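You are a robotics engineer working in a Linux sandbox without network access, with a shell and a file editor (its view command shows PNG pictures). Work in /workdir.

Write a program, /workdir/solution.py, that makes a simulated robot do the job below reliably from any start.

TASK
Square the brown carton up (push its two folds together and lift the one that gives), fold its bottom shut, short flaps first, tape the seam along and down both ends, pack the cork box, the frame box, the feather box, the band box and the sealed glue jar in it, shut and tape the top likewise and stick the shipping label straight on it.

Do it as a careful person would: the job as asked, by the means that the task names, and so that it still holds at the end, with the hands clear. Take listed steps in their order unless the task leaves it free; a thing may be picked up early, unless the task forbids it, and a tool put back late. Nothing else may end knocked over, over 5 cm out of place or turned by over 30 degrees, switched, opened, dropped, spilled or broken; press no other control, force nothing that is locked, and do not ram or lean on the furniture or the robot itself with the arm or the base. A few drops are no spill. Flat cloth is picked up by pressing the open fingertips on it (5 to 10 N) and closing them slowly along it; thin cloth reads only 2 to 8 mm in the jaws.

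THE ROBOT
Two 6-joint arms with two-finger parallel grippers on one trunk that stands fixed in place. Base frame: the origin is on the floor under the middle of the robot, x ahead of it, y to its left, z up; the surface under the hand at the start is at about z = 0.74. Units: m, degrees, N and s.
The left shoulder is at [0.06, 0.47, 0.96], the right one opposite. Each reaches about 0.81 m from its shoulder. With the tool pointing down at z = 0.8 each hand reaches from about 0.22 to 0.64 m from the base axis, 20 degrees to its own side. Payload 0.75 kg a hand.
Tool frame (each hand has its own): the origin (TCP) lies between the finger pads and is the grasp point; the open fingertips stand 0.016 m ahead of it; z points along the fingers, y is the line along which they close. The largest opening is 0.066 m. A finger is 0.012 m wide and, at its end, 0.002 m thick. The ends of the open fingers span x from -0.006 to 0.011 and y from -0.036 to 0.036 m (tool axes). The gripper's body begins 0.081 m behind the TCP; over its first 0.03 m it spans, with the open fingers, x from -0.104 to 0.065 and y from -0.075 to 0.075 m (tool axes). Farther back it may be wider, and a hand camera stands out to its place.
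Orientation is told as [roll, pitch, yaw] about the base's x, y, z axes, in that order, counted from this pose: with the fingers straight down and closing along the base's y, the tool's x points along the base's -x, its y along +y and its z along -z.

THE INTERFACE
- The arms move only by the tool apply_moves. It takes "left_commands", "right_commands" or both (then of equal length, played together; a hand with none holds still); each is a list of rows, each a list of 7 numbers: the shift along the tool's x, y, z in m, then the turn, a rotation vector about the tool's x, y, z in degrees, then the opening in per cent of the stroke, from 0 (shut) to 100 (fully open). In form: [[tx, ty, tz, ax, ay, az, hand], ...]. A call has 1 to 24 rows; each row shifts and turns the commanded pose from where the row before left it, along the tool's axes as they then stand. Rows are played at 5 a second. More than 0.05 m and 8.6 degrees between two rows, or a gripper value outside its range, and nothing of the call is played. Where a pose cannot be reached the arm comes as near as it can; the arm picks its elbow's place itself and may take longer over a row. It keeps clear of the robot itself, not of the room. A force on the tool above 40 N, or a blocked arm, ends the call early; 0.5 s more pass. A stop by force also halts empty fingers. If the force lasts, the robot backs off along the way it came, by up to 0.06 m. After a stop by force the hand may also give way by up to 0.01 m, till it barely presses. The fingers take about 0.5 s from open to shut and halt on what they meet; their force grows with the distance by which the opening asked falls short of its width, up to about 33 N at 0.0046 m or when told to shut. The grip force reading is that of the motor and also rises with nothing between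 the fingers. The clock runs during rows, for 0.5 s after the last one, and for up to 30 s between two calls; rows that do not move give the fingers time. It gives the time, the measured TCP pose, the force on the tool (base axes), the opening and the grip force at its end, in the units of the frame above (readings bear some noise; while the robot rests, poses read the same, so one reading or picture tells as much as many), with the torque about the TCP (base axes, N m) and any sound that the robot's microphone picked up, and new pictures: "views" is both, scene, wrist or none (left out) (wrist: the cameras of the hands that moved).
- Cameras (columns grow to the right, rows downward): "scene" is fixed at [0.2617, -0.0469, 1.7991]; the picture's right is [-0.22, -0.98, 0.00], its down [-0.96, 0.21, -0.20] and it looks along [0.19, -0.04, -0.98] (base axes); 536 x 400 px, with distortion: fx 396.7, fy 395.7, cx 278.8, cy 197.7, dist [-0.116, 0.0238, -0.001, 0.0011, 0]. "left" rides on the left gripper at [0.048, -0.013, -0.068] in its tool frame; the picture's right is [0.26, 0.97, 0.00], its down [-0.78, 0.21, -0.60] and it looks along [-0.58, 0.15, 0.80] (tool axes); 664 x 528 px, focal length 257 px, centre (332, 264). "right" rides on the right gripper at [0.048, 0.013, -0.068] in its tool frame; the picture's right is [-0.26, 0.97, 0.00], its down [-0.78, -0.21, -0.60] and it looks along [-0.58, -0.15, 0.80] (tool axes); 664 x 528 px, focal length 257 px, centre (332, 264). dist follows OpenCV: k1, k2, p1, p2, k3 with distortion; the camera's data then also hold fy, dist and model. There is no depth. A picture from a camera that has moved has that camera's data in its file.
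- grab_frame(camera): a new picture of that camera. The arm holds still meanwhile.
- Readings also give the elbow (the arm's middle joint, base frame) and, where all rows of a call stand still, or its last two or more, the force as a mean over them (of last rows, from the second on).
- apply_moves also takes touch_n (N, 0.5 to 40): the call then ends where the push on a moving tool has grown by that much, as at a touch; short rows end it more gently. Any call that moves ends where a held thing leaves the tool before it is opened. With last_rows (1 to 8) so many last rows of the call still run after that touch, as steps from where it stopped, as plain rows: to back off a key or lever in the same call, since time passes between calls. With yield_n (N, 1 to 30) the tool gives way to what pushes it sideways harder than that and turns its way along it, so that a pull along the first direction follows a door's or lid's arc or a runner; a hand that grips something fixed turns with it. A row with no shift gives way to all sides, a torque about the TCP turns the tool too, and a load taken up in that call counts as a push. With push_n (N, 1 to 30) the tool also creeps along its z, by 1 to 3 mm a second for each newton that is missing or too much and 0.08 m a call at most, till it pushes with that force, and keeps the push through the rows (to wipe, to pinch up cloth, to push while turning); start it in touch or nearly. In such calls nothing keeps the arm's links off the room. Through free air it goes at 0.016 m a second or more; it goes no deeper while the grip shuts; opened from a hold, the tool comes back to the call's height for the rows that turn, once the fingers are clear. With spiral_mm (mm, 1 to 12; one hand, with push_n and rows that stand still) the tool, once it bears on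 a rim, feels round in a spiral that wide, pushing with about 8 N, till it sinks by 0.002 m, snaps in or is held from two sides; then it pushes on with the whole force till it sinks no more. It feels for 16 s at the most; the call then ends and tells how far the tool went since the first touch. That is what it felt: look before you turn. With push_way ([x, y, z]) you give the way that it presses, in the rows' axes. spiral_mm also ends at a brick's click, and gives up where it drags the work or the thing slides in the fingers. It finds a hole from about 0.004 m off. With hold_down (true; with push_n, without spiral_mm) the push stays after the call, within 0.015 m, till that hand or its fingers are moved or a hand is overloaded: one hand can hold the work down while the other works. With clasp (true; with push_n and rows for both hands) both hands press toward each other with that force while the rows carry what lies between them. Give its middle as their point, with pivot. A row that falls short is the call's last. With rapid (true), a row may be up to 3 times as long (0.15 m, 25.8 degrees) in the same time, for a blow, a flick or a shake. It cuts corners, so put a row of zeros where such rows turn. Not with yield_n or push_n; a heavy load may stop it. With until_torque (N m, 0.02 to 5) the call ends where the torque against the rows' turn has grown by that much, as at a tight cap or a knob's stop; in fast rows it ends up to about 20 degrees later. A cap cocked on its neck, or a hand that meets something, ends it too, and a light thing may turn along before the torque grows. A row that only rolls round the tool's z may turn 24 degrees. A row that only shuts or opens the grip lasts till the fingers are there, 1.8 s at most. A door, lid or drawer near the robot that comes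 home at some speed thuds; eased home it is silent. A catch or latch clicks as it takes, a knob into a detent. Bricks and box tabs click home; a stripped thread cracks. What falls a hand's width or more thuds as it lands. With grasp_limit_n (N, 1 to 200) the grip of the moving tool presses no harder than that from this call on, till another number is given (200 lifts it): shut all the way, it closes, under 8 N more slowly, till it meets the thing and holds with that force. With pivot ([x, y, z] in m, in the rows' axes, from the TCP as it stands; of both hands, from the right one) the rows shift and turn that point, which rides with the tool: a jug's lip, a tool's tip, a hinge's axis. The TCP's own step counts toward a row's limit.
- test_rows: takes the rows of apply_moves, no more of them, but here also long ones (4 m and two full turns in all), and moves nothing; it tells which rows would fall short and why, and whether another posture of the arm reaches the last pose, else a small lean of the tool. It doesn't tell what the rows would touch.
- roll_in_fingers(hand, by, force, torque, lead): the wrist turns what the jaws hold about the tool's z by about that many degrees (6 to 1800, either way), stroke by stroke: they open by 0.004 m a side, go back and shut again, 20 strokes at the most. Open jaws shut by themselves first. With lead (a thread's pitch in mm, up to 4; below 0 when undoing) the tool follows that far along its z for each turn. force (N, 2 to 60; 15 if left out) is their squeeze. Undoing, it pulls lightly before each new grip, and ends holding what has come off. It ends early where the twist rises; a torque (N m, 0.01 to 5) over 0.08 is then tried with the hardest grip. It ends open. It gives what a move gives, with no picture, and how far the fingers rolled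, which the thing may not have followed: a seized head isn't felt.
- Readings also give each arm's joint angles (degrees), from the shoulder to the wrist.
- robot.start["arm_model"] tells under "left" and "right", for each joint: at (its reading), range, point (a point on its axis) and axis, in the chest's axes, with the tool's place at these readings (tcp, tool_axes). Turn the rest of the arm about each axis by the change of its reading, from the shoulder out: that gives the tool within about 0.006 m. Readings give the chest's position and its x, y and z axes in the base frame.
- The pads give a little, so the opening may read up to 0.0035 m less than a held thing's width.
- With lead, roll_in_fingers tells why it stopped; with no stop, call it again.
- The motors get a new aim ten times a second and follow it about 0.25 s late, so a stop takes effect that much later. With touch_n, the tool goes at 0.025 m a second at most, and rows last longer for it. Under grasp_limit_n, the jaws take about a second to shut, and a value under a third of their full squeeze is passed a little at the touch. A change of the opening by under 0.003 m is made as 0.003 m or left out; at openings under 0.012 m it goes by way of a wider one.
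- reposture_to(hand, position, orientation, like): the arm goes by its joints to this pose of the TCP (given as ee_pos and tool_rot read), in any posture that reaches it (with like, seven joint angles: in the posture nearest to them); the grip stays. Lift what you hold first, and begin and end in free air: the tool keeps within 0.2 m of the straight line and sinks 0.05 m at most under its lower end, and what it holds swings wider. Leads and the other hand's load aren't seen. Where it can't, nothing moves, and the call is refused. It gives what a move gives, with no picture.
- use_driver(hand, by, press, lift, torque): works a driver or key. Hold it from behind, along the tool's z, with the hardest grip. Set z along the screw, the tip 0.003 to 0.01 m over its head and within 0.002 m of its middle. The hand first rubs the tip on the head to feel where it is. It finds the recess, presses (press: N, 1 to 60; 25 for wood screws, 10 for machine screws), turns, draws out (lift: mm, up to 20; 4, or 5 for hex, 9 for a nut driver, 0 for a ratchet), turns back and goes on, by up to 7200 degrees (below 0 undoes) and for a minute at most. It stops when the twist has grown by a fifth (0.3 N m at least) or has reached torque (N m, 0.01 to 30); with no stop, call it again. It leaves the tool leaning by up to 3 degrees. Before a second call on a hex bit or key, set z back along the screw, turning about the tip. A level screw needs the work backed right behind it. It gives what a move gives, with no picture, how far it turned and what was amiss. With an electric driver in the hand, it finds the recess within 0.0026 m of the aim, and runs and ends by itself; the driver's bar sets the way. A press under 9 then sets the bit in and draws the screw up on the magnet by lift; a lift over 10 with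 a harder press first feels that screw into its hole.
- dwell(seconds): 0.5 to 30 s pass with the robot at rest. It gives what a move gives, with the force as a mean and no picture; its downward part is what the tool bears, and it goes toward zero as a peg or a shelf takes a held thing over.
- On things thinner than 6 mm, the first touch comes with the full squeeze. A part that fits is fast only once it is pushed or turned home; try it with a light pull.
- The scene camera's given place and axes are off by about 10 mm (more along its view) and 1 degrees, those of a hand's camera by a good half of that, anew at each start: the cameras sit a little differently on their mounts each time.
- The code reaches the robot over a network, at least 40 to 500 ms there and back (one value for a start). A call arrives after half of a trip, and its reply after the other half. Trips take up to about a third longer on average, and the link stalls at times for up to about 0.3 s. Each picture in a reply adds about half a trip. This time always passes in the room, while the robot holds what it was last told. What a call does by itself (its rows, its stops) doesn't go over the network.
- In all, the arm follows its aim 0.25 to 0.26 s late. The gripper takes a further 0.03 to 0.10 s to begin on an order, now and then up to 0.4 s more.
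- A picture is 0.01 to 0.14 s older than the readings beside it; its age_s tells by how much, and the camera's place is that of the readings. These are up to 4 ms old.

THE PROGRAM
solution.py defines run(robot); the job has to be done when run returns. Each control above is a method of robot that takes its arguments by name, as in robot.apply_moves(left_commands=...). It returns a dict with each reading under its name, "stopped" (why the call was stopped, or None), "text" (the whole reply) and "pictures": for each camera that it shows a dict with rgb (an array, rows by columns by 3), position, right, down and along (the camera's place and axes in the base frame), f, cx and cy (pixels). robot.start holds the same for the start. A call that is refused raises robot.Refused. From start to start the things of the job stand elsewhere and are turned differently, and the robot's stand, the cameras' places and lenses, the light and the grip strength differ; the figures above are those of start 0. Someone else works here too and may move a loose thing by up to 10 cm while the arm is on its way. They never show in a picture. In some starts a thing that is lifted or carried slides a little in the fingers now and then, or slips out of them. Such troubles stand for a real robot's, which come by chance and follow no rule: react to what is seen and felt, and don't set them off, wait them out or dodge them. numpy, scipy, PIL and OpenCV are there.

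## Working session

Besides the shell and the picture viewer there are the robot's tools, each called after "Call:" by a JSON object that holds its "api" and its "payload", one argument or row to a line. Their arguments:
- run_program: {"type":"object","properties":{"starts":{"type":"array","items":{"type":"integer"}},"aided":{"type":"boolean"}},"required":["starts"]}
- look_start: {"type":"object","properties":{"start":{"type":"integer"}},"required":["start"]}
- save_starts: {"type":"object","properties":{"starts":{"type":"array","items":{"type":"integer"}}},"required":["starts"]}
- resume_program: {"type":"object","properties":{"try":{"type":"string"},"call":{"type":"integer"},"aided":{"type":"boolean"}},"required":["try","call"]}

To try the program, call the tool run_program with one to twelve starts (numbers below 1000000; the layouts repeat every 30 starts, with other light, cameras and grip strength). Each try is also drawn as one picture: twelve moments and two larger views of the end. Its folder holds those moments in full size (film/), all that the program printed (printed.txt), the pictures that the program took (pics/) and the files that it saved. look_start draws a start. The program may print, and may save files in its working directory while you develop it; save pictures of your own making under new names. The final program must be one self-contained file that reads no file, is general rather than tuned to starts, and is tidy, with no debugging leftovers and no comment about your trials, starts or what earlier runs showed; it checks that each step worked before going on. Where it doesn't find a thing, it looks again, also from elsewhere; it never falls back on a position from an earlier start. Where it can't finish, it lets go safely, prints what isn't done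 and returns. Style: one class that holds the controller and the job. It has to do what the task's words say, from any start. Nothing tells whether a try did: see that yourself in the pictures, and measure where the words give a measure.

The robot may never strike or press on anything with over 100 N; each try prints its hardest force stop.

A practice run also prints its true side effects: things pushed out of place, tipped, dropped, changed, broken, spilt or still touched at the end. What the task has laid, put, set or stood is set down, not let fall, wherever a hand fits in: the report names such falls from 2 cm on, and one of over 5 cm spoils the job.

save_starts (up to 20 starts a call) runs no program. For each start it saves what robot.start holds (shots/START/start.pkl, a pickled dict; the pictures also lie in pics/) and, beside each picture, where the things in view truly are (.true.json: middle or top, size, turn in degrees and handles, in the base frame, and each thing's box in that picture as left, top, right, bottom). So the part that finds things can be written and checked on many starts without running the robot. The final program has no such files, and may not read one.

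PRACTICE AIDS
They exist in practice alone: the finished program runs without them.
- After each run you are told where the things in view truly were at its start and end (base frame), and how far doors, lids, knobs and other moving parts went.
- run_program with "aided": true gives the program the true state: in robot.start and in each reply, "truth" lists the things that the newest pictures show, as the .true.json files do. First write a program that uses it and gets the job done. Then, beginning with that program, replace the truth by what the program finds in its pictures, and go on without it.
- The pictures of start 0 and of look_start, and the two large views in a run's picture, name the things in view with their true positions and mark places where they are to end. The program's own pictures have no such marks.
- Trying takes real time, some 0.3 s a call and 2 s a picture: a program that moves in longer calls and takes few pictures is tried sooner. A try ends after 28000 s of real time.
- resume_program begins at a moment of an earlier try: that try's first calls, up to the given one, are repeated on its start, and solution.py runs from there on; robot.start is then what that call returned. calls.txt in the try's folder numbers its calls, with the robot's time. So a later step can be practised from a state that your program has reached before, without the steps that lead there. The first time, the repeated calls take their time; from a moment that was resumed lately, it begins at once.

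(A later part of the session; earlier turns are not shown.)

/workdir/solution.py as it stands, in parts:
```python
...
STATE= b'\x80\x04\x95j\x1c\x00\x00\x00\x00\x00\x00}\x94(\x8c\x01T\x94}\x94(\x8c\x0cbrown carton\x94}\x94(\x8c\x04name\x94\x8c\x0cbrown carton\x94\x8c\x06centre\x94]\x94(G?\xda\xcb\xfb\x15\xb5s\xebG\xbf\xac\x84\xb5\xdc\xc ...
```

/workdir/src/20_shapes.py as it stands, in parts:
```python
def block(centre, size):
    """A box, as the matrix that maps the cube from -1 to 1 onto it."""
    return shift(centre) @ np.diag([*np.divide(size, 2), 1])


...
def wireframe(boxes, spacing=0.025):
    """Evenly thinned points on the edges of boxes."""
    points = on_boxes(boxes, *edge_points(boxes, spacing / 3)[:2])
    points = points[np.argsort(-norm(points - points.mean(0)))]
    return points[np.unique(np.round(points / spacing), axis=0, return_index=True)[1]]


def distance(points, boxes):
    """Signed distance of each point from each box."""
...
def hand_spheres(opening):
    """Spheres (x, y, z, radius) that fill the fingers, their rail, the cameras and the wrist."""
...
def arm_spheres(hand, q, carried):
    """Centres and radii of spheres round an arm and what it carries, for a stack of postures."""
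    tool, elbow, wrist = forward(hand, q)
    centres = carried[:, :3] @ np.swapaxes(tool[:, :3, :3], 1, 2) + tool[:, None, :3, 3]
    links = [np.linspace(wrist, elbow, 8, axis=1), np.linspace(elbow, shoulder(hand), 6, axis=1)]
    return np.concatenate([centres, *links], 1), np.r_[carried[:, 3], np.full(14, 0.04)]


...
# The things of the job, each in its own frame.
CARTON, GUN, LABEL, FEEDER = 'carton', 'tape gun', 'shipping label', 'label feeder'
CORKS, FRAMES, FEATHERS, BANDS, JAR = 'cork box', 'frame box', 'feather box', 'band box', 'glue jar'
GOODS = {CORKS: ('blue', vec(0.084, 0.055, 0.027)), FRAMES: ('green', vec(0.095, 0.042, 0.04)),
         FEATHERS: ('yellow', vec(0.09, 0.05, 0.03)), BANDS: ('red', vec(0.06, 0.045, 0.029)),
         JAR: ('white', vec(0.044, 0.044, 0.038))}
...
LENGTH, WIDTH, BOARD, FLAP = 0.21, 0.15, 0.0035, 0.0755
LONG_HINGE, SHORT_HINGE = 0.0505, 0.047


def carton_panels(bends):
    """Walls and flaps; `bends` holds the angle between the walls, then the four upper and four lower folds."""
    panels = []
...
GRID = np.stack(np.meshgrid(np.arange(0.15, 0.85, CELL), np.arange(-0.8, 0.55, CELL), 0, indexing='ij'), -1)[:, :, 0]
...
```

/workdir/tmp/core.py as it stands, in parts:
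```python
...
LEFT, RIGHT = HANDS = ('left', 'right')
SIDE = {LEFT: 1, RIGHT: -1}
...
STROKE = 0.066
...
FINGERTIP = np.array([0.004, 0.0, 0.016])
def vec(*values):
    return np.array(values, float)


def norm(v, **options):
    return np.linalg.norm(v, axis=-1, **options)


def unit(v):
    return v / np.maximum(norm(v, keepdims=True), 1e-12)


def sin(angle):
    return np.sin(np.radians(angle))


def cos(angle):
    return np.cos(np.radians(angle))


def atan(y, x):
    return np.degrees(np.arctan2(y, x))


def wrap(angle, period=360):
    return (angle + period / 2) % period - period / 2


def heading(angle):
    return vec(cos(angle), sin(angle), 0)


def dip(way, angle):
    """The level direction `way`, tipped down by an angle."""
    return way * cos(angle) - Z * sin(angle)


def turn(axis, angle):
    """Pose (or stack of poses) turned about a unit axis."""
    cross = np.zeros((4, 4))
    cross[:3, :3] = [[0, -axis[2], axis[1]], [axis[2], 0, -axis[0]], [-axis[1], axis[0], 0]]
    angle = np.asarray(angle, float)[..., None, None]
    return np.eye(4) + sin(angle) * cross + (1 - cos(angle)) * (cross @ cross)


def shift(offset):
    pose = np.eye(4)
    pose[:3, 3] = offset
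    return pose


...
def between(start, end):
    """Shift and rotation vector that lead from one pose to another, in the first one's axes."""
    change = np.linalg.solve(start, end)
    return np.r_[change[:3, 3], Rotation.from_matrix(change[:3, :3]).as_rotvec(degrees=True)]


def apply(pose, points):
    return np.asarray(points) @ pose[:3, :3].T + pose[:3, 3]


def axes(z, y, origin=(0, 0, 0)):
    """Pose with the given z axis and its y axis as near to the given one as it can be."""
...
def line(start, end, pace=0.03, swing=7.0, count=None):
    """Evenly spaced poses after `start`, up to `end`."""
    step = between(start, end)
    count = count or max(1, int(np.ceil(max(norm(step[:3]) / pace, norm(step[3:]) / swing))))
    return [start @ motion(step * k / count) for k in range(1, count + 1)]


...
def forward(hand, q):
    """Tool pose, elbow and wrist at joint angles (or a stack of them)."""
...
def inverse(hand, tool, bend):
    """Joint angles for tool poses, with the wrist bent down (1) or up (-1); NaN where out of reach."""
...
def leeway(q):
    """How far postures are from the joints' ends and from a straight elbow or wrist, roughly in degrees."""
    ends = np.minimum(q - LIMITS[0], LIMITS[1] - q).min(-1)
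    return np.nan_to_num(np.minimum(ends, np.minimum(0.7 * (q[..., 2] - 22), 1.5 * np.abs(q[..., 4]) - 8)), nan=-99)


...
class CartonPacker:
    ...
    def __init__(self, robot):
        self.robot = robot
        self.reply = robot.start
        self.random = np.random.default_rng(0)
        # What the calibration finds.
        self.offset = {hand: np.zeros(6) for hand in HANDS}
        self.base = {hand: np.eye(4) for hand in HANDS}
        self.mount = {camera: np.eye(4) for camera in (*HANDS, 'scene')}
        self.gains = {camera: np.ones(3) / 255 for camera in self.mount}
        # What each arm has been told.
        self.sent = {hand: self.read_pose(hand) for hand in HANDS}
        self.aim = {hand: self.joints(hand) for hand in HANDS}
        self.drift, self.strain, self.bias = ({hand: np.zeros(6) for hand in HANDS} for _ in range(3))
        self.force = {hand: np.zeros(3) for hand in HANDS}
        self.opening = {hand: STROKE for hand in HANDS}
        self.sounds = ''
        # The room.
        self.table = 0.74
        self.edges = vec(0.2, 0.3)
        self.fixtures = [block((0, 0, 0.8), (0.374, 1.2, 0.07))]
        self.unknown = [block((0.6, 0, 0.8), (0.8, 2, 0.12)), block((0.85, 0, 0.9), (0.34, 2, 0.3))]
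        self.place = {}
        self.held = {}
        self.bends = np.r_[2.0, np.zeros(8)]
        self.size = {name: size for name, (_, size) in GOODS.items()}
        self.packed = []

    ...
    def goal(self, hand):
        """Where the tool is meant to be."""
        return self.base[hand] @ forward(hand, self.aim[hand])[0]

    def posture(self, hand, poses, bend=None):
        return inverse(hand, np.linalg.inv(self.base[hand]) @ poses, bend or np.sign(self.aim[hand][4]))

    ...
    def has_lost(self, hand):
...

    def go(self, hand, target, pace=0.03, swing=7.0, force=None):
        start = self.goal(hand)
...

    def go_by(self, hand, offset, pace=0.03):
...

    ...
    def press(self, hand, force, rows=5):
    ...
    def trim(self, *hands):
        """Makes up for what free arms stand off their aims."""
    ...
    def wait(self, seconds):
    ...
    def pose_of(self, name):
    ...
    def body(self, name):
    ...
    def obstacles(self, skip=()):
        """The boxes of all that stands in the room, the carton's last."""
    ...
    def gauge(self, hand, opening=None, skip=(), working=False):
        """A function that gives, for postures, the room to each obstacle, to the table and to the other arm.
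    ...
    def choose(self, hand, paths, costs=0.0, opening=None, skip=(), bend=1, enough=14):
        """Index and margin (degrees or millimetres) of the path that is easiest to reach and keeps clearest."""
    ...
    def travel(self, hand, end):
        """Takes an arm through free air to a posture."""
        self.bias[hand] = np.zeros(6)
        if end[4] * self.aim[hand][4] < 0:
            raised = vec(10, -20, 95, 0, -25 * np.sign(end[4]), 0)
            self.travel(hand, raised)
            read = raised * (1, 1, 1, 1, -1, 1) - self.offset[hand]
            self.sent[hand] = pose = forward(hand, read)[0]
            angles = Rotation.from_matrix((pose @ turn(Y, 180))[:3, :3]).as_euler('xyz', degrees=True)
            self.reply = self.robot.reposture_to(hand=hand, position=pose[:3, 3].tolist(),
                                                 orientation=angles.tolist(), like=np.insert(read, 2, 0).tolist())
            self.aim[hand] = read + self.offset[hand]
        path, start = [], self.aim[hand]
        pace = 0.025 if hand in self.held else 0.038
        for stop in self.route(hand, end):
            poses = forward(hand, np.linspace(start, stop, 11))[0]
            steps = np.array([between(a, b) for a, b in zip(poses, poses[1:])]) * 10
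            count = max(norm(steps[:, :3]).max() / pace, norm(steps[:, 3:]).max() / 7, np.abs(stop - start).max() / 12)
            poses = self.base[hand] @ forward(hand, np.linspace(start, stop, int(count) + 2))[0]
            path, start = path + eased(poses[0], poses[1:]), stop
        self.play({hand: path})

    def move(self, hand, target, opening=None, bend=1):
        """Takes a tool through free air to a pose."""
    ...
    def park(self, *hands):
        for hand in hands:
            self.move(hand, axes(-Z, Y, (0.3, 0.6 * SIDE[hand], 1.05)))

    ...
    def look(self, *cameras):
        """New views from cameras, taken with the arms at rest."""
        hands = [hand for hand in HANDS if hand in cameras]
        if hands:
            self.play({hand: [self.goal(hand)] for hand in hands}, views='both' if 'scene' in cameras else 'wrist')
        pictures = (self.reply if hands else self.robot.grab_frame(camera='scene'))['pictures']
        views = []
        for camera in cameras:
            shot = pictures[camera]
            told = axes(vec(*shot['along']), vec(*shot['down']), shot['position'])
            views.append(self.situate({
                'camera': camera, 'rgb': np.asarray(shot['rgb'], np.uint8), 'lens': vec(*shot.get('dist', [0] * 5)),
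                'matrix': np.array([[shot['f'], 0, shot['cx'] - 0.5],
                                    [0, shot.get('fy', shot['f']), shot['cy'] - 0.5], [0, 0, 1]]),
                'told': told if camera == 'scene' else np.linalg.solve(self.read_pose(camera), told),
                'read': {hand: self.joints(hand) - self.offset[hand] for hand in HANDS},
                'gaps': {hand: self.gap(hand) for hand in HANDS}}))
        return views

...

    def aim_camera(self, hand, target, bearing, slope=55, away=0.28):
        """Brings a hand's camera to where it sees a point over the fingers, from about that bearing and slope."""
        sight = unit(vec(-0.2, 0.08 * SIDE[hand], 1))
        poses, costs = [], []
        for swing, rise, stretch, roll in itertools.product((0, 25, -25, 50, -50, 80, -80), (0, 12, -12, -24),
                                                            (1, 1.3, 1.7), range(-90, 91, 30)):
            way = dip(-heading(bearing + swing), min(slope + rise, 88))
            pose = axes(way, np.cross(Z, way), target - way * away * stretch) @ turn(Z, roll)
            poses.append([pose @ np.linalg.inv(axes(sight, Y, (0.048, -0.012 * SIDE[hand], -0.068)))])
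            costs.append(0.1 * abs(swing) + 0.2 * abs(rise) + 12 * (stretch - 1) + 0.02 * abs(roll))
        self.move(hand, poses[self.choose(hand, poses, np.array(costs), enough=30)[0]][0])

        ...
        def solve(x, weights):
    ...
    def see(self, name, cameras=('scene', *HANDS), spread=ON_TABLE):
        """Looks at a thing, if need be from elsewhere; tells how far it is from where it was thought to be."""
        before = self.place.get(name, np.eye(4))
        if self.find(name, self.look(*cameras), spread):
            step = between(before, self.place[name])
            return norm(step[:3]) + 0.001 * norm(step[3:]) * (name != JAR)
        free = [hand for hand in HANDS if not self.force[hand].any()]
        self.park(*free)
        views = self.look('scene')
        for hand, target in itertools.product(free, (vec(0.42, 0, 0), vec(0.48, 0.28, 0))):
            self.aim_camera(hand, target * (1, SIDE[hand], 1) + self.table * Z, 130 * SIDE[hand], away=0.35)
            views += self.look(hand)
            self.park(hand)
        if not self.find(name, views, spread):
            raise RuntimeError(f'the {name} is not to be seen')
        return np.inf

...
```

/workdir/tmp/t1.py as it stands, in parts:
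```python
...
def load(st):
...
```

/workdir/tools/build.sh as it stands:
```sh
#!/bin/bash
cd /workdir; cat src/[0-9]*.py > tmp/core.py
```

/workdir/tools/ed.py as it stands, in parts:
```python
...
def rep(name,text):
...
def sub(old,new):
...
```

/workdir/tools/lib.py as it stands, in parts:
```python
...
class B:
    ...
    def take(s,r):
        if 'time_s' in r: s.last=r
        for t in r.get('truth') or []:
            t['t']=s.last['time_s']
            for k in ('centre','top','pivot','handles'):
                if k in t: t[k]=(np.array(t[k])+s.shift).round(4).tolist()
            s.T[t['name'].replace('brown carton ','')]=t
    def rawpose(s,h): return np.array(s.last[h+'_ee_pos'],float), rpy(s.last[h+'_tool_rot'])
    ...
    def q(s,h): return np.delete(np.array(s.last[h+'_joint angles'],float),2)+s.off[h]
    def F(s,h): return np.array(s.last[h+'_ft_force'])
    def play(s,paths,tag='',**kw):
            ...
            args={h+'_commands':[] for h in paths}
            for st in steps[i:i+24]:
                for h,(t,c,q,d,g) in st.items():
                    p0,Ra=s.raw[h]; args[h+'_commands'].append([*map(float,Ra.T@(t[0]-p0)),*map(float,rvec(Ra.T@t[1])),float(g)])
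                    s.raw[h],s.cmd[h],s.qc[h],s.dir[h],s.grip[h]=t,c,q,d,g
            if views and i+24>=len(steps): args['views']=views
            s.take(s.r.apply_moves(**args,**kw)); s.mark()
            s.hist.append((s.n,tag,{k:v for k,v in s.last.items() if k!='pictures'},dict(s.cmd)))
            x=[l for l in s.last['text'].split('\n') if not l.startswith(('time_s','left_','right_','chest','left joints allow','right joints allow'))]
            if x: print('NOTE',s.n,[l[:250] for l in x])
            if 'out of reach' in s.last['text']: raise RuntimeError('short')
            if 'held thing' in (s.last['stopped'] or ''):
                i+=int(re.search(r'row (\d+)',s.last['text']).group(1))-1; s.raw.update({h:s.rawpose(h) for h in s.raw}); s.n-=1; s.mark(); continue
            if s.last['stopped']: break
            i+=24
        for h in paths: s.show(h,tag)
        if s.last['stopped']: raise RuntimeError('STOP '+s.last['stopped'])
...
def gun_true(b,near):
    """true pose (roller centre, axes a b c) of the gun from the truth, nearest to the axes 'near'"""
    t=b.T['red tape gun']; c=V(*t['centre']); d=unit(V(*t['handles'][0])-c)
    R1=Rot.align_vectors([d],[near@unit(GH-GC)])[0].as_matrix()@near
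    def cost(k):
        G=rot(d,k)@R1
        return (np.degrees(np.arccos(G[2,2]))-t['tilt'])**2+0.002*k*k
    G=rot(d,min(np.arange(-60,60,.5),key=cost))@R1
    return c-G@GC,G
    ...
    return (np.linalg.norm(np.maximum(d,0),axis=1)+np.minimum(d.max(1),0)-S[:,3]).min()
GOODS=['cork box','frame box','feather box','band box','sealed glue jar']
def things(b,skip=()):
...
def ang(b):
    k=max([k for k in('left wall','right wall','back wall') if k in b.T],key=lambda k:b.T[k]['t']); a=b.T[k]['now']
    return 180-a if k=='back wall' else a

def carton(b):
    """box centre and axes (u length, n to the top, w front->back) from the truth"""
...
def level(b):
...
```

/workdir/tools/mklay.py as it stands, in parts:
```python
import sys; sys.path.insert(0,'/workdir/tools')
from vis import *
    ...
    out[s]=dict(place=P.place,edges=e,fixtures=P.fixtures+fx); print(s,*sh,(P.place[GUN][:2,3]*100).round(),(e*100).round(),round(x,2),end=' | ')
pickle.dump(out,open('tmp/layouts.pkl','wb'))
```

```bash
cd /workdir; python3 - <<'EOF'
import sys; sys.path.insert(0,'tools')
from ed import *
import pickle
L=pickle.load(open('tmp/layouts.pkl','rb'))
for k,v in {1:(.68,-.56),3:(.62,-.53),6:(.62,-.68),21:(.62,-.62),22:(.63,-.62),26:(.72,-.59)}.items(): L[k]['place']['tape gun'][:2,3]=v
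L[7]['edges'][0]=.31; L[7]['fixtures'][1][0,3]-=.08
pickle.dump(L,open('tmp/layouts.pkl','wb'))
rep('dip','')
rep('tip_at','''
def bearing(way):
    return atan(way[1], way[0])


def pointing(azimuth, slope, roll=0.0):
    """A tool that points that way and that far down; without roll its fingers close level."""
    return turn(Z, azimuth) @ turn(Y, 90 + slope) @ turn(Z, roll)


def tip_at(point, attitude, beside=0.0):
    """Tool pose that puts the fingertips' middle, or a place `beside` it in the tool's axes, at a point."""
    return shift(point) @ attitude @ shift(-FINGERTIP - beside)


def raised(pose, height):
    return shift(height * Z) @ pose
''')
sub("""    def aim_camera(self, hand, target, bearing, slope=55, away=0.28):
        \"\"\"Brings a hand's camera to where it sees a point over the fingers, from about that bearing and slope.\"\"\"""","""    def aim_camera(self, hand, target, azimuth, slope=55, away=0.28):
        \"\"\"Brings a hand's camera to where it sees a point clear of the fingers, looking about that way.\"\"\"""")
sub("""            way = dip(-heading(bearing + swing), min(slope + rise, 88))
            pose = axes(way, np.cross(Z, way), target - way * away * stretch) @ turn(Z, roll)
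""","""            pose = shift(target) @ pointing(azimuth + swing, slope + rise, roll) @ shift(-away * stretch * Z)
""")
sub("self.table * Z, 130 * SIDE[hand]","self.table * Z, -45 * SIDE[hand]")
sub("sight = unit(vec(-0.2, 0.08 * SIDE[hand], 1))","sight = vec(-0.15, 0.05 * SIDE[hand], 1)")
sub("""            raised = vec(10, -20, 95, 0, -25 * np.sign(end[4]), 0)
            self.travel(hand, raised)
            read = raised * (1""","""            aloft = vec(10, -20, 95, 0, -25 * np.sign(end[4]), 0)
            self.travel(hand, aloft)
            read = aloft * (1""")
EOF
cat > src/60_goods.py <<'EOF'
    # ------------------------------------------------------------------ carrying things

    def pick(self, hand, name, grasp, width, limit=14):
        """Takes a thing up with the tool at `grasp` in its frame; False if it is no longer where it was."""
        self.move(hand, raised(self.place[name] @ grasp, 0.07), STROKE)
        if self.see(name, (hand, 'scene')) > 0.015:
            return False
        self.go(hand, raised(self.place[name] @ grasp, 0.04), 0.008)
        self.trim(hand)
        if self.see(name, (hand,)) > 0.015:
            return False
        self.go(hand, raised(self.place[name] @ grasp, 0.033), 0.004)
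        self.go(hand, self.place[name] @ grasp, 0.006)
        self.grip(hand, 0, grasp_limit_n=limit)
        if abs(self.gap(hand) + 0.001 - width) > 0.005:
            self.grip(hand, STROKE, grasp_limit_n=200)
            self.go_by(hand, 0.07 * Z)
            return False
        self.held[hand] = name, np.linalg.inv(grasp)
        self.go_by(hand, 0.06 * Z, 0.01)
        return True

    def check_grip(self, hand):
        """Sees how a thing has slid between the pads."""
        name, grip = self.held[hand]
        views = self.look(hand)
        tool = self.tool(hand)
        share, pose, _ = self.fit(name, views, tool @ grip, (0.01, 0.0005, 0.01, 0.5, 10, 0.5), tool)
        if self.has_lost(hand):
            raise RuntimeError(f'the {name} slipped out of the fingers')
        if share > 0.4:
            self.held[hand] = name, np.linalg.solve(tool, pose)

    def holding_at(self, hand, pose):
        """The tool pose that brings the held thing to a pose."""
        return pose @ np.linalg.inv(self.held[hand][1])

    def let_go(self, hand, opening=STROKE):
        name = self.held[hand][0]
        self.place[name] = self.pose_of(name)
        del self.held[hand]
        self.grip(hand, opening, grasp_limit_n=200)

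    def put(self, hand, pose):
        """Sets the held thing down on the table."""
        name = self.held[hand][0]
        self.move(hand, self.holding_at(hand, raised(pose, 0.06)))
        self.check_grip(hand)
        self.go(hand, self.holding_at(hand, raised(pose, 0.018)), 0.01)
        self.trim(hand)
        self.go(hand, self.holding_at(hand, pose), 0.005)
        self.let_go(hand)
        self.place[name] = pose
        self.go_by(hand, 0.07 * Z, 0.015)
        self.see(name, (hand, 'scene'))

    def plan_carry(self, hand, name, poses, costs):
        """The cheapest way for a hand to bring one of the goods to one of the poses: cost, grasp, width, pose."""
        size, here = self.size[name], self.place[name]
        yaws = range(0, 360, 20) if name == JAR else range(0, 360, 90 if size[0] < 0.061 else 180)
        options = list(itertools.product(yaws, (90, 80, 70, 60, 50, 42)))
        grasps = [tip_at((0.008 - size[2] / 2) * Z + 0.01 * cos(slope) * heading(yaw), pointing(yaw, slope))
                  for yaw, slope in options]
        widths = [size[0] if yaw % 180 == 90 else size[1] for yaw, _ in options]
        best, ranked = (np.inf, None, None, None), []
        for (_, slope), grasp, width in zip(options, grasps, widths):
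            margin = self.choose(hand, [[here @ grasp, raised(here @ grasp, 0.07)]], 0, STROKE, [name], enough=9)[1]
            if margin > 0:
                ranked.append((0.05 * abs(80 - slope) + 3 * (width > 0.058) - margin, grasp, width))
        for cost, grasp, width in sorted(ranked, key=first)[:3] if len(poses) else ():
            paths = np.stack([poses @ grasp, raised(poses @ grasp, 0.07)], 1)
            k, margin = self.choose(hand, paths, costs, STROKE, [name], enough=9)
            if margin > 2:
                best = min(best, (cost + costs[k] - margin, grasp, width, poses[k]), key=first)
        return best

    def ferry(self, name, spot, keep_out, hands=HANDS, yaws=range(0, 360, 30), within=1.0):
        """Moves one of the goods to the free place nearest to a spot; tells whether there was a way."""
        for _ in range(4):
            cells = GRID[::4, ::4].reshape(-1, 3)
            cells = cells[(norm(cells[:, :2] - spot) < within) & (cells[:, 0] < 0.62)]
            rest = (self.table + self.size[name][2] / 2) * Z
            boxes, poses, costs = np.array([*self.obstacles([name]), *keep_out]), [], []
            for yaw in yaws:
                points = cells[:, None] + rest + wireframe(turn(Z, yaw) @ self.body(name))
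                room = distance(points, boxes).min((1, 2))
                inside = (points[..., 0].min(1) > self.edges[0]) & (points[..., 1].max(1) < self.edges[1])
                for cell, spare in zip(cells[inside & (room > 0.008)], room[inside & (room > 0.008)]):
                    poses.append(shift(cell + rest) @ turn(Z, yaw))
                    costs.append(40 * norm(cell[:2] - spot) - 200 * min(spare, 0.03))
            plans = {hand: self.plan_carry(hand, name, np.array(poses), np.array(costs)) for hand in hands}
            hand = min(plans, key=lambda hand: plans[hand][0])
            cost, grasp, width, pose = plans[hand]
            if grasp is None:
                return False
            self.park(*(other for other in HANDS if other != hand))
            if self.pick(hand, name, grasp, width):
                self.put(hand, pose)
                return True
        raise RuntimeError(f'the {name} cannot be picked up')

    def in_the_way(self, boxes, names=GOODS, room=0.0):
        return [name for name in names if name not in self.packed
                and distance(wireframe(self.place[name] @ self.body(name)), np.array(boxes)).min() < room]

    def make_room(self, boxes):
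        """Moves the goods that stand in the boxes aside."""
        for _ in range(8):
            self.park(*HANDS)
            self.review()
            names = sorted(self.in_the_way(boxes), key=lambda name: -self.place[name][1, 3])
            if not names:
                return
            if not any(self.ferry(name, vec(0.38, 0.16), boxes) for name in names):
                break
        raise RuntimeError('there is no room to work on the table')

EOF
cat > src/70_setup.py <<'EOF'
    # ------------------------------------------------------------------ squaring the carton up

    def pin_pose(self, flat, swing, height=0.0, inward=0.0, opening=STROKE):
        """The left hand's lower fingertip on the strip of the lower layer that the upper one leaves bare."""
        spot = apply(flat, (-0.055, 0, SHORT_HINGE + FLAP - inward))
        spot[2] = self.table + BOARD + height
        attitude = pointing(bearing(-flat[:3, 2]), 44, 90) @ turn(Y, -swing)
        return tip_at(spot, attitude, vec(0.005, -opening / 2 - 0.002, 0))

    def lift_pose(self, flat, slope, swing, angle, radius=0.137, off=0.005):
        """The right hand's fingertips under the fold that gives, with the walls opened by an angle."""
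        along = flat[:3, 0]
        hinge = apply(flat, (0.03, 0, 0.085)) * (1, 1, 0) + (self.table + BOARD) * Z
        spot = hinge + (radius * cos(angle) + off * sin(angle)) * along + (radius * sin(angle) - off * cos(angle)) * Z
        return tip_at(spot, pointing(bearing(-along) + swing, max(35, slope - 0.8 * angle)), -0.004 * X)

    def plan_squaring(self):
        """A place for the flat carton where both hands can open it, and the room that this takes."""
        here, plans = self.place[CARTON], []
        sheet = block((0, 0.02, 0), (0.385, 0.06, 0.275))
        points = {name: wireframe(self.place[name] @ self.body(name)) for name in (GUN, FEEDER, *GOODS)}
        staying = [name for name in GOODS if name not in self.in_the_way(self.work_room())]
        for x, y, yaw in itertools.product(np.arange(0.39, 0.5, 0.02), np.arange(-0.22, -0.05, 0.02),
                                           range(-110, -79, 5)):
            flat = shift((x, y, here[2, 3])) @ turn(Z, yaw) @ shift(WIDTH / 2 * X) @ turn(X, 90)
            swept = np.array([pose @ sheet for pose in line(here, flat, count=4)[1:]])
            if (apply(flat, (0, 0, LONG_HINGE + FLAP))[0] < self.edges[0] - 0.015
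                    or min(distance(points[name], swept).min() for name in (GUN, FEEDER)) < 0.005):
                continue
            for swing in (0, 12, 24):
                q = self.posture(LEFT, self.pin_pose(flat, swing), 1)
                if leeway(q) > 10:
                    (centres,), radii = arm_spheres(LEFT, q[None], hand_spheres(STROKE))
                    room = np.array([*swept, *(block(centre, [2 * radius + 0.02] * 3) for centre, radius
                                               in zip(centres, radii) if centre[2] - radius < self.table + 0.05)])
                    step = between(here, flat)
                    moved = sum(distance(points[name], room).min() < 0 for name in staying)
                    plans.append((60 * norm(step[:3]) + 0.1 * norm(step[3:]) + 0.05 * swing + 5 * moved, flat, room))
                    break
        for _, flat, room in sorted(plans, key=first):
            if self.squaring_grips(flat, list(GOODS))[0] > 6:
                return flat, room
        raise RuntimeError('there is no place to open the carton')

    def squaring_grips(self, flat, skip=()):
        """The margin with which the hands can open the carton where it lies, and how each is best held."""
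        skip = (CARTON, *HANDS, *skip)
        swings = np.arange(0, 36, 6)
        pins = [[self.pin_pose(flat, swing, 0, inward) for inward in (-0.01, 0.02)] for swing in swings]
        k, left = self.choose(LEFT, pins, 0.1 * swings, STROKE, skip, enough=10)
        holds = list(itertools.product((56, 64, 72), (0, -15, 15)))
        lifts = [[self.lift_pose(flat, *hold, angle, 0.165) for angle in (4, 50, 110)] for hold in holds]
        j, right = self.choose(RIGHT, lifts, 0.1 * np.abs(holds).sum(1), 0, skip, enough=10)
        return min(left, right), swings[k], holds[j]

    def slide_flat(self, target):
        """Slides the flat carton toward a pose under the right hand's fingertips; small circles let it turn."""
        def hold(pose, azimuth):
            return tip_at(apply(pose, (-0.01, 0.005, 0)), pointing(bearing(pose[:3, 0]) + azimuth, 86))

        azimuth, = self.best(RIGHT, zip(range(0, 360, 30)),
                             lambda azimuth: [hold(self.place[CARTON], azimuth), hold(target, azimuth)],
                             lambda azimuth: 0.02 * abs(azimuth - 120), opening=STROKE)
        self.move(RIGHT, raised(hold(self.place[CARTON], azimuth), 0.05), STROKE)
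        if self.see(CARTON, ('scene', RIGHT)) > 0.02:
            return
        start, end = hold(self.place[CARTON], azimuth), hold(target, azimuth)
        self.touch(RIGHT, start, -Z)
        self.press(RIGHT, -12 * Z)
        circles = round(norm(between(start, end)[3:]) / 12)
        path = line(start, end, count=max(16 * circles, len(line(start, end, 0.006))))
        angles = np.linspace(0, 360 * circles, len(path) + 1)[1:]
        self.play({RIGHT: [shift(0.014 * min(1, angle / 120, (angles[-1] - angle) / 120) * heading(angle)) @ pose
                           for angle, pose in zip(angles, path)]})
        self.press(RIGHT, 0 * Z)
        self.go_by(RIGHT, 0.06 * Z)
        self.place[CARTON] = target
        self.see(CARTON, ('scene', RIGHT))

    def touch(self, hand, target, way):
        """Brings a hand up to a surface, the last part slowly and along `way`."""
        self.go(hand, shift(-0.016 * way) @ target, 0.015)
        self.trim(hand)
        self.go(hand, target, 0.004)

    def open_carton(self):
        """Pushes the right fold toward the left one and lifts it, while the left hand holds the lower layer."""
        self.see(CARTON, ('scene',))
        for attempt in range(9):
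            target, room = self.plan_squaring()
            self.make_room([*room, *self.work_room()])
            step = between(self.place[CARTON], target)
            if norm(step[:3]) > 0.03 or self.squaring_grips(self.place[CARTON])[0] < 3:
                self.slide_flat(target)
            elif self.lift_fold((0.0035, 0.0055, 0.0015)[attempt % 3]):
                return
        raise RuntimeError('the carton does not open')

    def opened(self, flat, angle):
        """Notes that the walls have opened by an angle over a front wall that has stayed put."""
        self.place[CARTON] = flat @ shift(WIDTH / 2 * (heading(angle) - heading(2)))
        self.bends[0] = angle

    def lift_fold(self, height):
        """One try at opening the flat carton; tells whether it did open."""
        _, swing, hold = self.squaring_grips(self.place[CARTON])
        self.move(RIGHT, raised(self.lift_pose(self.place[CARTON], *hold, 4, 0.165), 0.06), 0)
        self.move(LEFT, self.pin_pose(self.place[CARTON], swing, 0.05, -0.01), STROKE)
        if self.see(CARTON) > 0.01:
            return False
        flat = self.place[CARTON]
        self.touch(LEFT, self.pin_pose(flat, swing, height, -0.01), -Z)
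        self.go(LEFT, self.pin_pose(flat, swing, height, -0.005), 0.002)
        self.trim(LEFT)
        self.go(LEFT, self.pin_pose(flat, swing, height, 0.004), 0.002)
        self.go(LEFT, self.pin_pose(flat, swing, 0, 0.007), 0.0006, force=-16 * Z)
        self.see(CARTON)
        flat = self.place[CARTON]
        self.touch(RIGHT, self.lift_pose(flat, *hold, 2.3, 0.163), -Z)
        self.go(RIGHT, self.lift_pose(flat, *hold, 2.3, 0.14), 0.004)
        self.play({RIGHT: [self.lift_pose(flat, *hold, angle) for angle in np.arange(3, 19, 1.5)]})
        self.opened(flat, 18)
        self.trace('lift')
        self.opening[LEFT] = 0.03
        self.go(LEFT, self.pin_pose(flat, swing, 0, 0.008, 0.03), 0.006)
        self.play({RIGHT: [self.lift_pose(flat, *hold, angle) for angle in np.arange(20, 46, 2.5)]})
        self.opened(flat, 45)
        if self.fit(CARTON, self.look('scene', LEFT), self.place[CARTON], (0.005, 0.005, 0, 0, 0, 3, 5))[0] < 0.5:
            self.go_by(LEFT, 0.04 * flat[:3, 2] + 0.03 * Z)
            self.play({RIGHT: [self.lift_pose(flat, *hold, angle) for angle in np.arange(43, 3, -2.5)]})
            self.opened(flat, 2)
            self.stand_back()
            self.see(CARTON, ('scene',))
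            return False
        self.play({RIGHT: [self.lift_pose(flat, *hold, angle) for angle in np.arange(48, 109, 3)]})
        self.wait(20)
        self.trace('top')
        self.play({RIGHT: [self.lift_pose(flat, *hold, angle) for angle in np.arange(105, 39, -4)]})
        self.go(RIGHT, self.lift_pose(flat, *hold, 40, 0.19), 0.015)
        self.press(LEFT, 0 * Z)
        self.go_by(LEFT, 0.012 * Z, 0.004)
        self.go_by(LEFT, 0.04 * flat[:3, 2] + 0.04 * Z, 0.015)
        self.opened(flat, 58)
        self.park(LEFT)
        self.see(CARTON, ('scene', RIGHT), (0.03, 0.03, 0.01, 0, 0, 15, 15))
        return True

    def work_room(self):
        """The space in which the carton is stood up, shut and turned over."""
        return [shift((*WORK_SPOT, self.table)) @ turn(Z, WORK_YAW) @ block((0, 0, 0), (0.33, 0.22, 0.2)),
                block((WORK_SPOT[0] + 0.02, WORK_SPOT[1] - 0.02, self.table), (0.28, 0.29, 0.2))]

    def stand_back(self):
        """Takes both hands off the work."""
        for hand in HANDS:
            if self.force[hand].any():
                self.press(hand, 0 * Z)
            tool = self.goal(hand)
            if self.gauge(hand)(self.aim[hand][None]).min() < 0.02:
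                ways = [shift(up * Z - back * tool[:3, 2]) @ tool for back in (0.05, 0.025, 0) for up in (0.01, 0.05)]
                self.go(hand, ways[self.choose(hand, [[way] for way in ways])[0]], 0.012)
        self.park(*HANDS)

EOF
cat >> src/20_shapes.py <<'EOF'
EOF
python3 - <<'EOF'
import sys; sys.path.insert(0,'/workdir/tools')
from ed import *
sub("LONG_HINGE, SHORT_HINGE = 0.0505, 0.047\n","""LONG_HINGE, SHORT_HINGE = 0.0505, 0.047

# Where both arms reach all sides of the carton.
WORK_SPOT, WORK_YAW = vec(0.39, -0.13), 143
""")
sub("""            self.move(hand, axes(-Z, Y, (0.3, 0.6 * SIDE[hand], 1.05)))""","""            rest = shift((0.3, 0.6 * SIDE[hand], 1.05)) @ pointing(0, 90)
            if norm(between(self.goal(hand), rest)) > 0.01:
                self.move(hand, rest)""")
EOF
cat > src/dev.py <<'EOF'

import pickle, time, traceback, zlib
np.set_printoptions(precision=3, suppress=True, linewidth=200)
F = lambda v, k=1: ','.join('%.0f' % (x * k) for x in v)
TRUE = {CARTON: 'brown carton', GUN: 'red tape gun', JAR: 'sealed glue jar'}


class Spy:
    def __init__(s, robot):
        s.r, s.start, s.Refused, s.n, s.T, s.hist = robot, robot.start, robot.Refused, 0, {}, []

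    def __getattr__(s, name):
        def call(**k):
            r = getattr(s.r, name)(**k); s.n += 1
            if r.get('truth'): s.T = {t['name']: t for t in r['truth']}
            s.hist.append((s.n, {a: b for a, b in r.items() if a != 'pictures'}, dict(s.P.aim), [f.name for f in traceback.extract_stack()][-8:]))
            x = [l[:160] for l in r['text'].split('\n') if not l.startswith(('time_s', 'left_', 'right_', 'chest', 'left joints allow', 'right joints allow'))]
            if x and name != 'grab_frame': print('  NOTE', s.n, x)
            return r
        return call


class Dev(CartonPacker):
    sh = np.zeros(3); views = []; fits = []; marks = {}

    def true_carton(s):
        T = {k.replace('brown carton ', ''): t for k, t in s.robot.T.items() if 'brown carton' in k}
        a = [180 - t['now'] if k == 'back wall' else t['now'] for k, t in T.items() if 'wall' in k]
        if len(T) < 4 or not a: return None
        d, o = vec(cos(a[0]), 0, sin(a[0])), vec(sin(a[0]), 0, -cos(a[0])); A, P = [], []
        W = {'front': -.075 * d - .00175 * Z, 'back': .075 * d + .00175 * Z, 'left': -.105 * X - .00175 * o, 'right': .105 * X + .00175 * o}
        for k, t in T.items():
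            w = k.split()
            if k == 'brown carton': A.append(W['front']); P.append(t['centre'])
            elif w[-1] == 'wall': A.append(W[w[0]]); P.append(t['centre'])
            elif w[-1] == 'flap': A.append(W[w[0]] + Y * (.0505 if w[0] in ('front', 'back') else .047) * (1 if w[1] == 'top' else -1)); P.append(t['pivot'])
        A, P = np.array(A), np.array(P); R = Rotation.align_vectors(P - P.mean(0), A - A.mean(0))[0].as_matrix()
        return P.mean(0) - R @ A.mean(0) + s.sh, R, a[0], ' '.join(k[0] + k.split()[1][0] + '%.0f' % t['now'] for k, t in sorted(T.items(), key=lambda x: x[0].split()[1:2]) if 'flap' in k and abs(t['now']) > 2)

    def err(s, name):
        p = s.pose_of(name)
        if name == CARTON:
            t = s.true_carton()
            if not t: return '?'
            return f'at {F(t[0], 1e3)}/{bearing(t[1][:, 0]):.0f} nz{np.degrees(np.arcsin(t[1][2, 1])):.0f} err {F(p[:3, 3] - t[0], 1e3)}/{wrap(bearing(p[:3, 0]) - bearing(t[1][:, 0]), 180):.1f} sq {t[2]:.0f}({s.bends[0]:.0f}) {t[3]}'
        t = s.robot.T.get(TRUE.get(name, name))
        if not t: return '?'
        return f"err {F(apply(p, vec(-.1405, .0495, 0) * (name == GUN)) - t['centre'] - s.sh, 1e3)}/{wrap(bearing(p[:3, 0]) - t['yaw'], 90) * (name != JAR):.0f}" + f" tilt{t['tilt']}" * bool(t['tilt'])

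    def trace(s, tag='', name=CARTON):
        if not isinstance(s.robot, Spy): return
        if s.err(name) == '?' and 'truth' in s.robot.start: s.robot.grab_frame(camera='scene')
        print(' ', s.robot.n, tag, s.err(name), *[h[0] + ' e' + F(s.tool(h)[:3, 3] - s.goal(h)[:3, 3], 1e3) + ' F' + F(s.reply[h + '_ft_force']) for h in HANDS if abs(s.goal(h)[1, 3]) < .55])

    def look(s, *c):
        V = super().look(*c)
        for v in V: v['id'] = len(s.views); s.views.append({**v, 'n': s.robot.n, 'rgb': cv2.imencode('.png', v['rgb'])[1], 'truth': s.robot.T})
        return V

    def state(s): return pickle.dumps({k: v for k, v in s.__dict__.items() if k not in ('robot', 'reply')})

    def fit(s, name, views, *a, **k):
        r = super().fit(name, views, *a, **k); s.share = r[0]
        s.fits.append((s.robot.n, name, [v['id'] for v in views], a, k, r, s.state())); return r

    def see(s, name, *a, **k):
        n = len(s.fits); r = super().see(name, *a, **k)
        print(' ', s.robot.n, 'see', name[:5], 'sh%.2f x%d d%.0f' % (s.share, len(s.fits) - n, r * 1e3), s.err(name)); return r

    def survey(s):
        super().survey(); T = {k: t for v in s.views for k, t in v['truth'].items()}
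        if T:
            s.sh = np.mean([s.place[n][:3, 3] - T[TRUE.get(n, n)]['centre'] for n in (*GOODS, LABEL)], 0); s.robot.T = T
            print('  sh', F(s.sh, 1e3), 'edges', s.edges, *[n[:3] + ' ' + s.err(n) for n in s.place if n != FEEDER])


def run(robot):
    spy = Spy(robot); spy.P = P = Dev(spy); k0 = 0
    if globals().get('STATE'):
        k0, spy.n, st = pickle.loads(zlib.decompress(STATE)); P.__dict__.update(pickle.loads(st))
    try:
        for k, (what, step) in list(enumerate(P.steps()))[k0:]:
            P.marks[k] = (k, spy.n, P.state())
            if k >= globals().get('STOP', 99): break
            print('STEP', k, what, 'call', spy.n); P.attempt(step) if globals().get('RETRY') else step()
        else: print('ALL DONE')
    except Exception as e:
        print('ERR', spy.n, repr(e)[:200], [f'{f.name}:{f.lineno}' for f in traceback.extract_tb(e.__traceback__)][1:])
    pickle.dump(P.marks, open('marks.pkl', 'wb')); pickle.dump((P.views, P.fits, spy.hist), open('log.pkl', 'wb')); print(' ' * 2500)
EOF
cat > src/90_run.py <<'EOF'
    def steps(self):
        return [('find the things', self.survey), ('square the carton up', self.open_carton)]

EOF
cat > tools/mk.sh <<'EOF'
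#!/bin/bash
# mk.sh [stop] [run step]   (env RETRY=1)
cd /workdir; tools/build.sh; cat tmp/core.py src/dev.py > solution.py; echo "STOP=${1:-99}; RETRY=${RETRY:-0}" >> solution.py
if [ -n "$2" ]; then python3 -c "
import pickle,zlib,sys
m=pickle.load(open('runs/$2/marks.pkl','rb'))[$3]; print('STATE=',repr(zlib.compress(pickle.dumps(m)))); print('resume at call',m[1],file=sys.stderr)" >> solution.py; fi
python3 -m py_compile solution.py
EOF
cat > tools/dry.py <<'EOF'
"""dry.py first_step last_step [layouts]: kinematic dry run with perfect perception"""
import os; os.environ['OMP_NUM_THREADS']=os.environ['OPENBLAS_NUM_THREADS']='1'
import sys,pickle,traceback,time,copy; sys.path.insert(0,'/workdir/tmp')
import core
from core import *
np.set_printoptions(precision=3,suppress=True,linewidth=200)
VERB=int(os.environ.get('V',0))
class Dry(CartonPacker):
    def __init__(s,k):
        class R: start={}; reposture_to=dwell=lambda *a,**k:{}
        s.aim={h:inverse(h,shift((0.3,0.6*SIDE[h],1.05))@pointing(0,90),1) for h in HANDS}
        super().__init__(R()); s.__dict__.update(pickle.load(open('/workdir/tmp/layouts.pkl','rb'))[k]); s.unknown=[]; s.out=[]; s.calls=s.pics=0; s.g={}
    def read_pose(s,h): return forward(h,s.aim[h])[0]
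    def joints(s,h): return s.aim[h]
    def gap(s,h): return s.g.get(h,.002) if s.opening[h]==0 else s.opening[h]
    def pick(s,h,n,g,w,*a,**k): s.g[h]=w; r=super().pick(h,n,g,w,*a,**k); del s.g[h]; s.out.append(h[0]+':'+n[:3]); return r
    def command(s,h,q,f): s.aim[h]=q; return np.eye(4)
    def send(s,rows,**k): s.sent={h:np.eye(4) for h in HANDS}; s.calls+=1+len(rows)//24
    def play(s,paths,*a,**k):
        st=[f for f in traceback.extract_stack() if f.name not in('play','go','go_by','touch','press','grip','trim','go_both')][-1]
        for h,p in paths.items():
            q=s.posture(h,np.array(p)); m=leeway(q).min()
            if m<3: s.note(f'LEE {st.name}:{st.lineno} {h[0]} {m:.0f} {q[leeway(q).argmin()].round()}')
            elif st.name!='travel':
                r=s.gauge(h,None,[n for n in (*GOODS,GUN,LABEL,FEEDER) if n!=FEEDER and distance(s.goal(h)[None,:3,3],s.place[n]@s.body(n)).min()<.075]+s.packed,True)(q[::-3]).min(0); r[-2]+=.004
                if r.min()<-.002: s.note(f'HIT {st.name}:{st.lineno} {h[0]} {r.min()*1e3:.0f} {r.argmin()-len(r)}')
        super().play(paths,*a,**k)
    def note(s,t):
        if not any(o.split()[:2]==t.split()[:2] for o in s.out): s.out.append(t)
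    def look(s,*c): s.pics+=len(c); return []
    def see(s,n,c='abc',*a,**k): s.pics+=len(c); return 0
    def fit(s,n,v,p,*a,**k): return 1,p,s.bends
    def review(s): s.pics+=1
    def check_grip(s,h): s.pics+=1
    def trace(s,*a): pass
def one(k):
    P=Dry(k); t=time.time(); f=f'/workdir/tmp/dry/{k}_%d.pkl'
    try:
        if A>1: P.__dict__.update(pickle.load(open(f%A,'rb')))
        for i,(w,step) in list(enumerate(P.steps()))[A:B+1]:
            step(); pickle.dump({a:b for a,b in P.__dict__.items() if a not in('robot','out')},open(f%(i+1),'wb'))
    except Exception as e: P.out.append(f'ERR {e!r} '+' '.join(f'{f.name}:{f.lineno}' for f in traceback.extract_tb(e.__traceback__)[1:]))
    c=P.place[CARTON]; return f'{k} {time.time()-t:.0f}s c{P.calls} p{P.pics} ({c[0,3]:.2f},{c[1,3]:.2f},{bearing(c[:3,0]):.0f}) '+' '.join(P.out)
if __name__=='__main__':
    import multiprocessing as mp; os.makedirs('/workdir/tmp/dry',exist_ok=True); A,B=map(int,sys.argv[1:3])
    for l in mp.Pool(2).imap(one,list(map(int,sys.argv[3:])) or range(30)): print(l[:int(os.environ.get('W',260))])
EOF
mkdir -p old; cp tools/lib.py old/; tools/build.sh; python3 tools/dry.py 1 1
```

```text
0 10s c54 p24 (0.42,-0.18,-100) l:cor HIT lift_fold:1250 l -15 -58
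1 0s c0 p1 (0.40,-0.19,-66) ERR RuntimeError('there is no place to open the carton') open_carton:1198 plan_squaring:1151
2 1s c0 p1 (0.44,-0.30,-80) ERR RuntimeError('there is no place to open the carton') open_carton:1198 plan_squaring:1151
3 2s c0 p1 (0.50,-0.27,-75) ERR RuntimeError('there is no place to open the carton') open_carton:1198 plan_squaring:1151
4 9s c52 p24 (0.49,-0.14,-90) l:cor
5 2s c38 p17 (0.48,-0.18,-100) 
6 2s c0 p1 (0.38,-0.33,-77) ERR RuntimeError('there is no place to open the carton') open_carton:1198 plan_squaring:1151
7 2s c36 p17 (0.49,-0.10,-85) 
8 8s c52 p24 (0.44,-0.22,-110) l:cor
9 15s c67 p31 (0.48,-0.14,-100) l:cor l:glu
10 9s c51 p24 (0.42,-0.20,-100) l:fea HIT lift_fold:1250 l -15 -58
11 0s c0 p1 (0.42,-0.14,-90) ERR RuntimeError('there is no place to open the carton') open_carton:1198 plan_squaring:1151
12 21s c17 p9 (0.51,-0.31,-96) l:cor ERR RuntimeError('there is no room to work on the table') open_carton:1199 make_room:1107
13 2s c37 p17 (0.42,-0.16,-100) HIT lift_fold:1250 l -15 -58
14 2s c38 p17 (0.45,-0.10,-95) HIT lift_fold:1250 l -12 -58
15 17s c68 p31 (0.48,-0.18,-100) l:cor LEE pick:1004 r 1 [ 35.  69.  43.  54.  56. -91.] LEE pick:1005 r 1 [ 35.  69.  43.  54.  56. -91.] LEE pick:1011 r 2 [ 35.  68.  44.  53.  56. -90.] r:fra
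16 10s c54 p24 (0.44,-0.18,-105) l:cor HIT lift_fold:1250 l -6 -58
17 2s c36 p17 (0.49,-0.14,-90) 
18 3s c37 p17 (0.42,-0.14,-105) HIT lift_fold:1250 l -14 -58
19 1s c26 p12 (0.48,-0.15,-91) 
20 2s c27 p12 (0.43,-0.14,-90) HIT lift_fold:1250 l -22 -58
21 9s c51 p24 (0.44,-0.22,-110) l:cor
22 10s c52 p24 (0.44,-0.22,-110) l:cor
23 16s c67 p31 (0.46,-0.20,-105) l:cor r:fra
24 2s c38 p17 (0.42,-0.18,-100) HIT lift_fold:1250 l -15 -58
25 2s c27 p12 (0.42,-0.14,-102) HIT lift_fold:1250 l -15 -58
26 10s c52 p24 (0.48,-0.18,-100) l:cor
27 22s c84 p38 (0.42,-0.20,-100) l:cor r:fra r:glu HIT lift_fold:1250 l -15 -58
28 2s c37 p17 (0.42,-0.14,-105) HIT lift_fold:1250 l -14 -58
29 16s c66 p31 (0.42,-0.20,-100) l:glu l:fra HIT lift_fold:1250 l -15 -58
```

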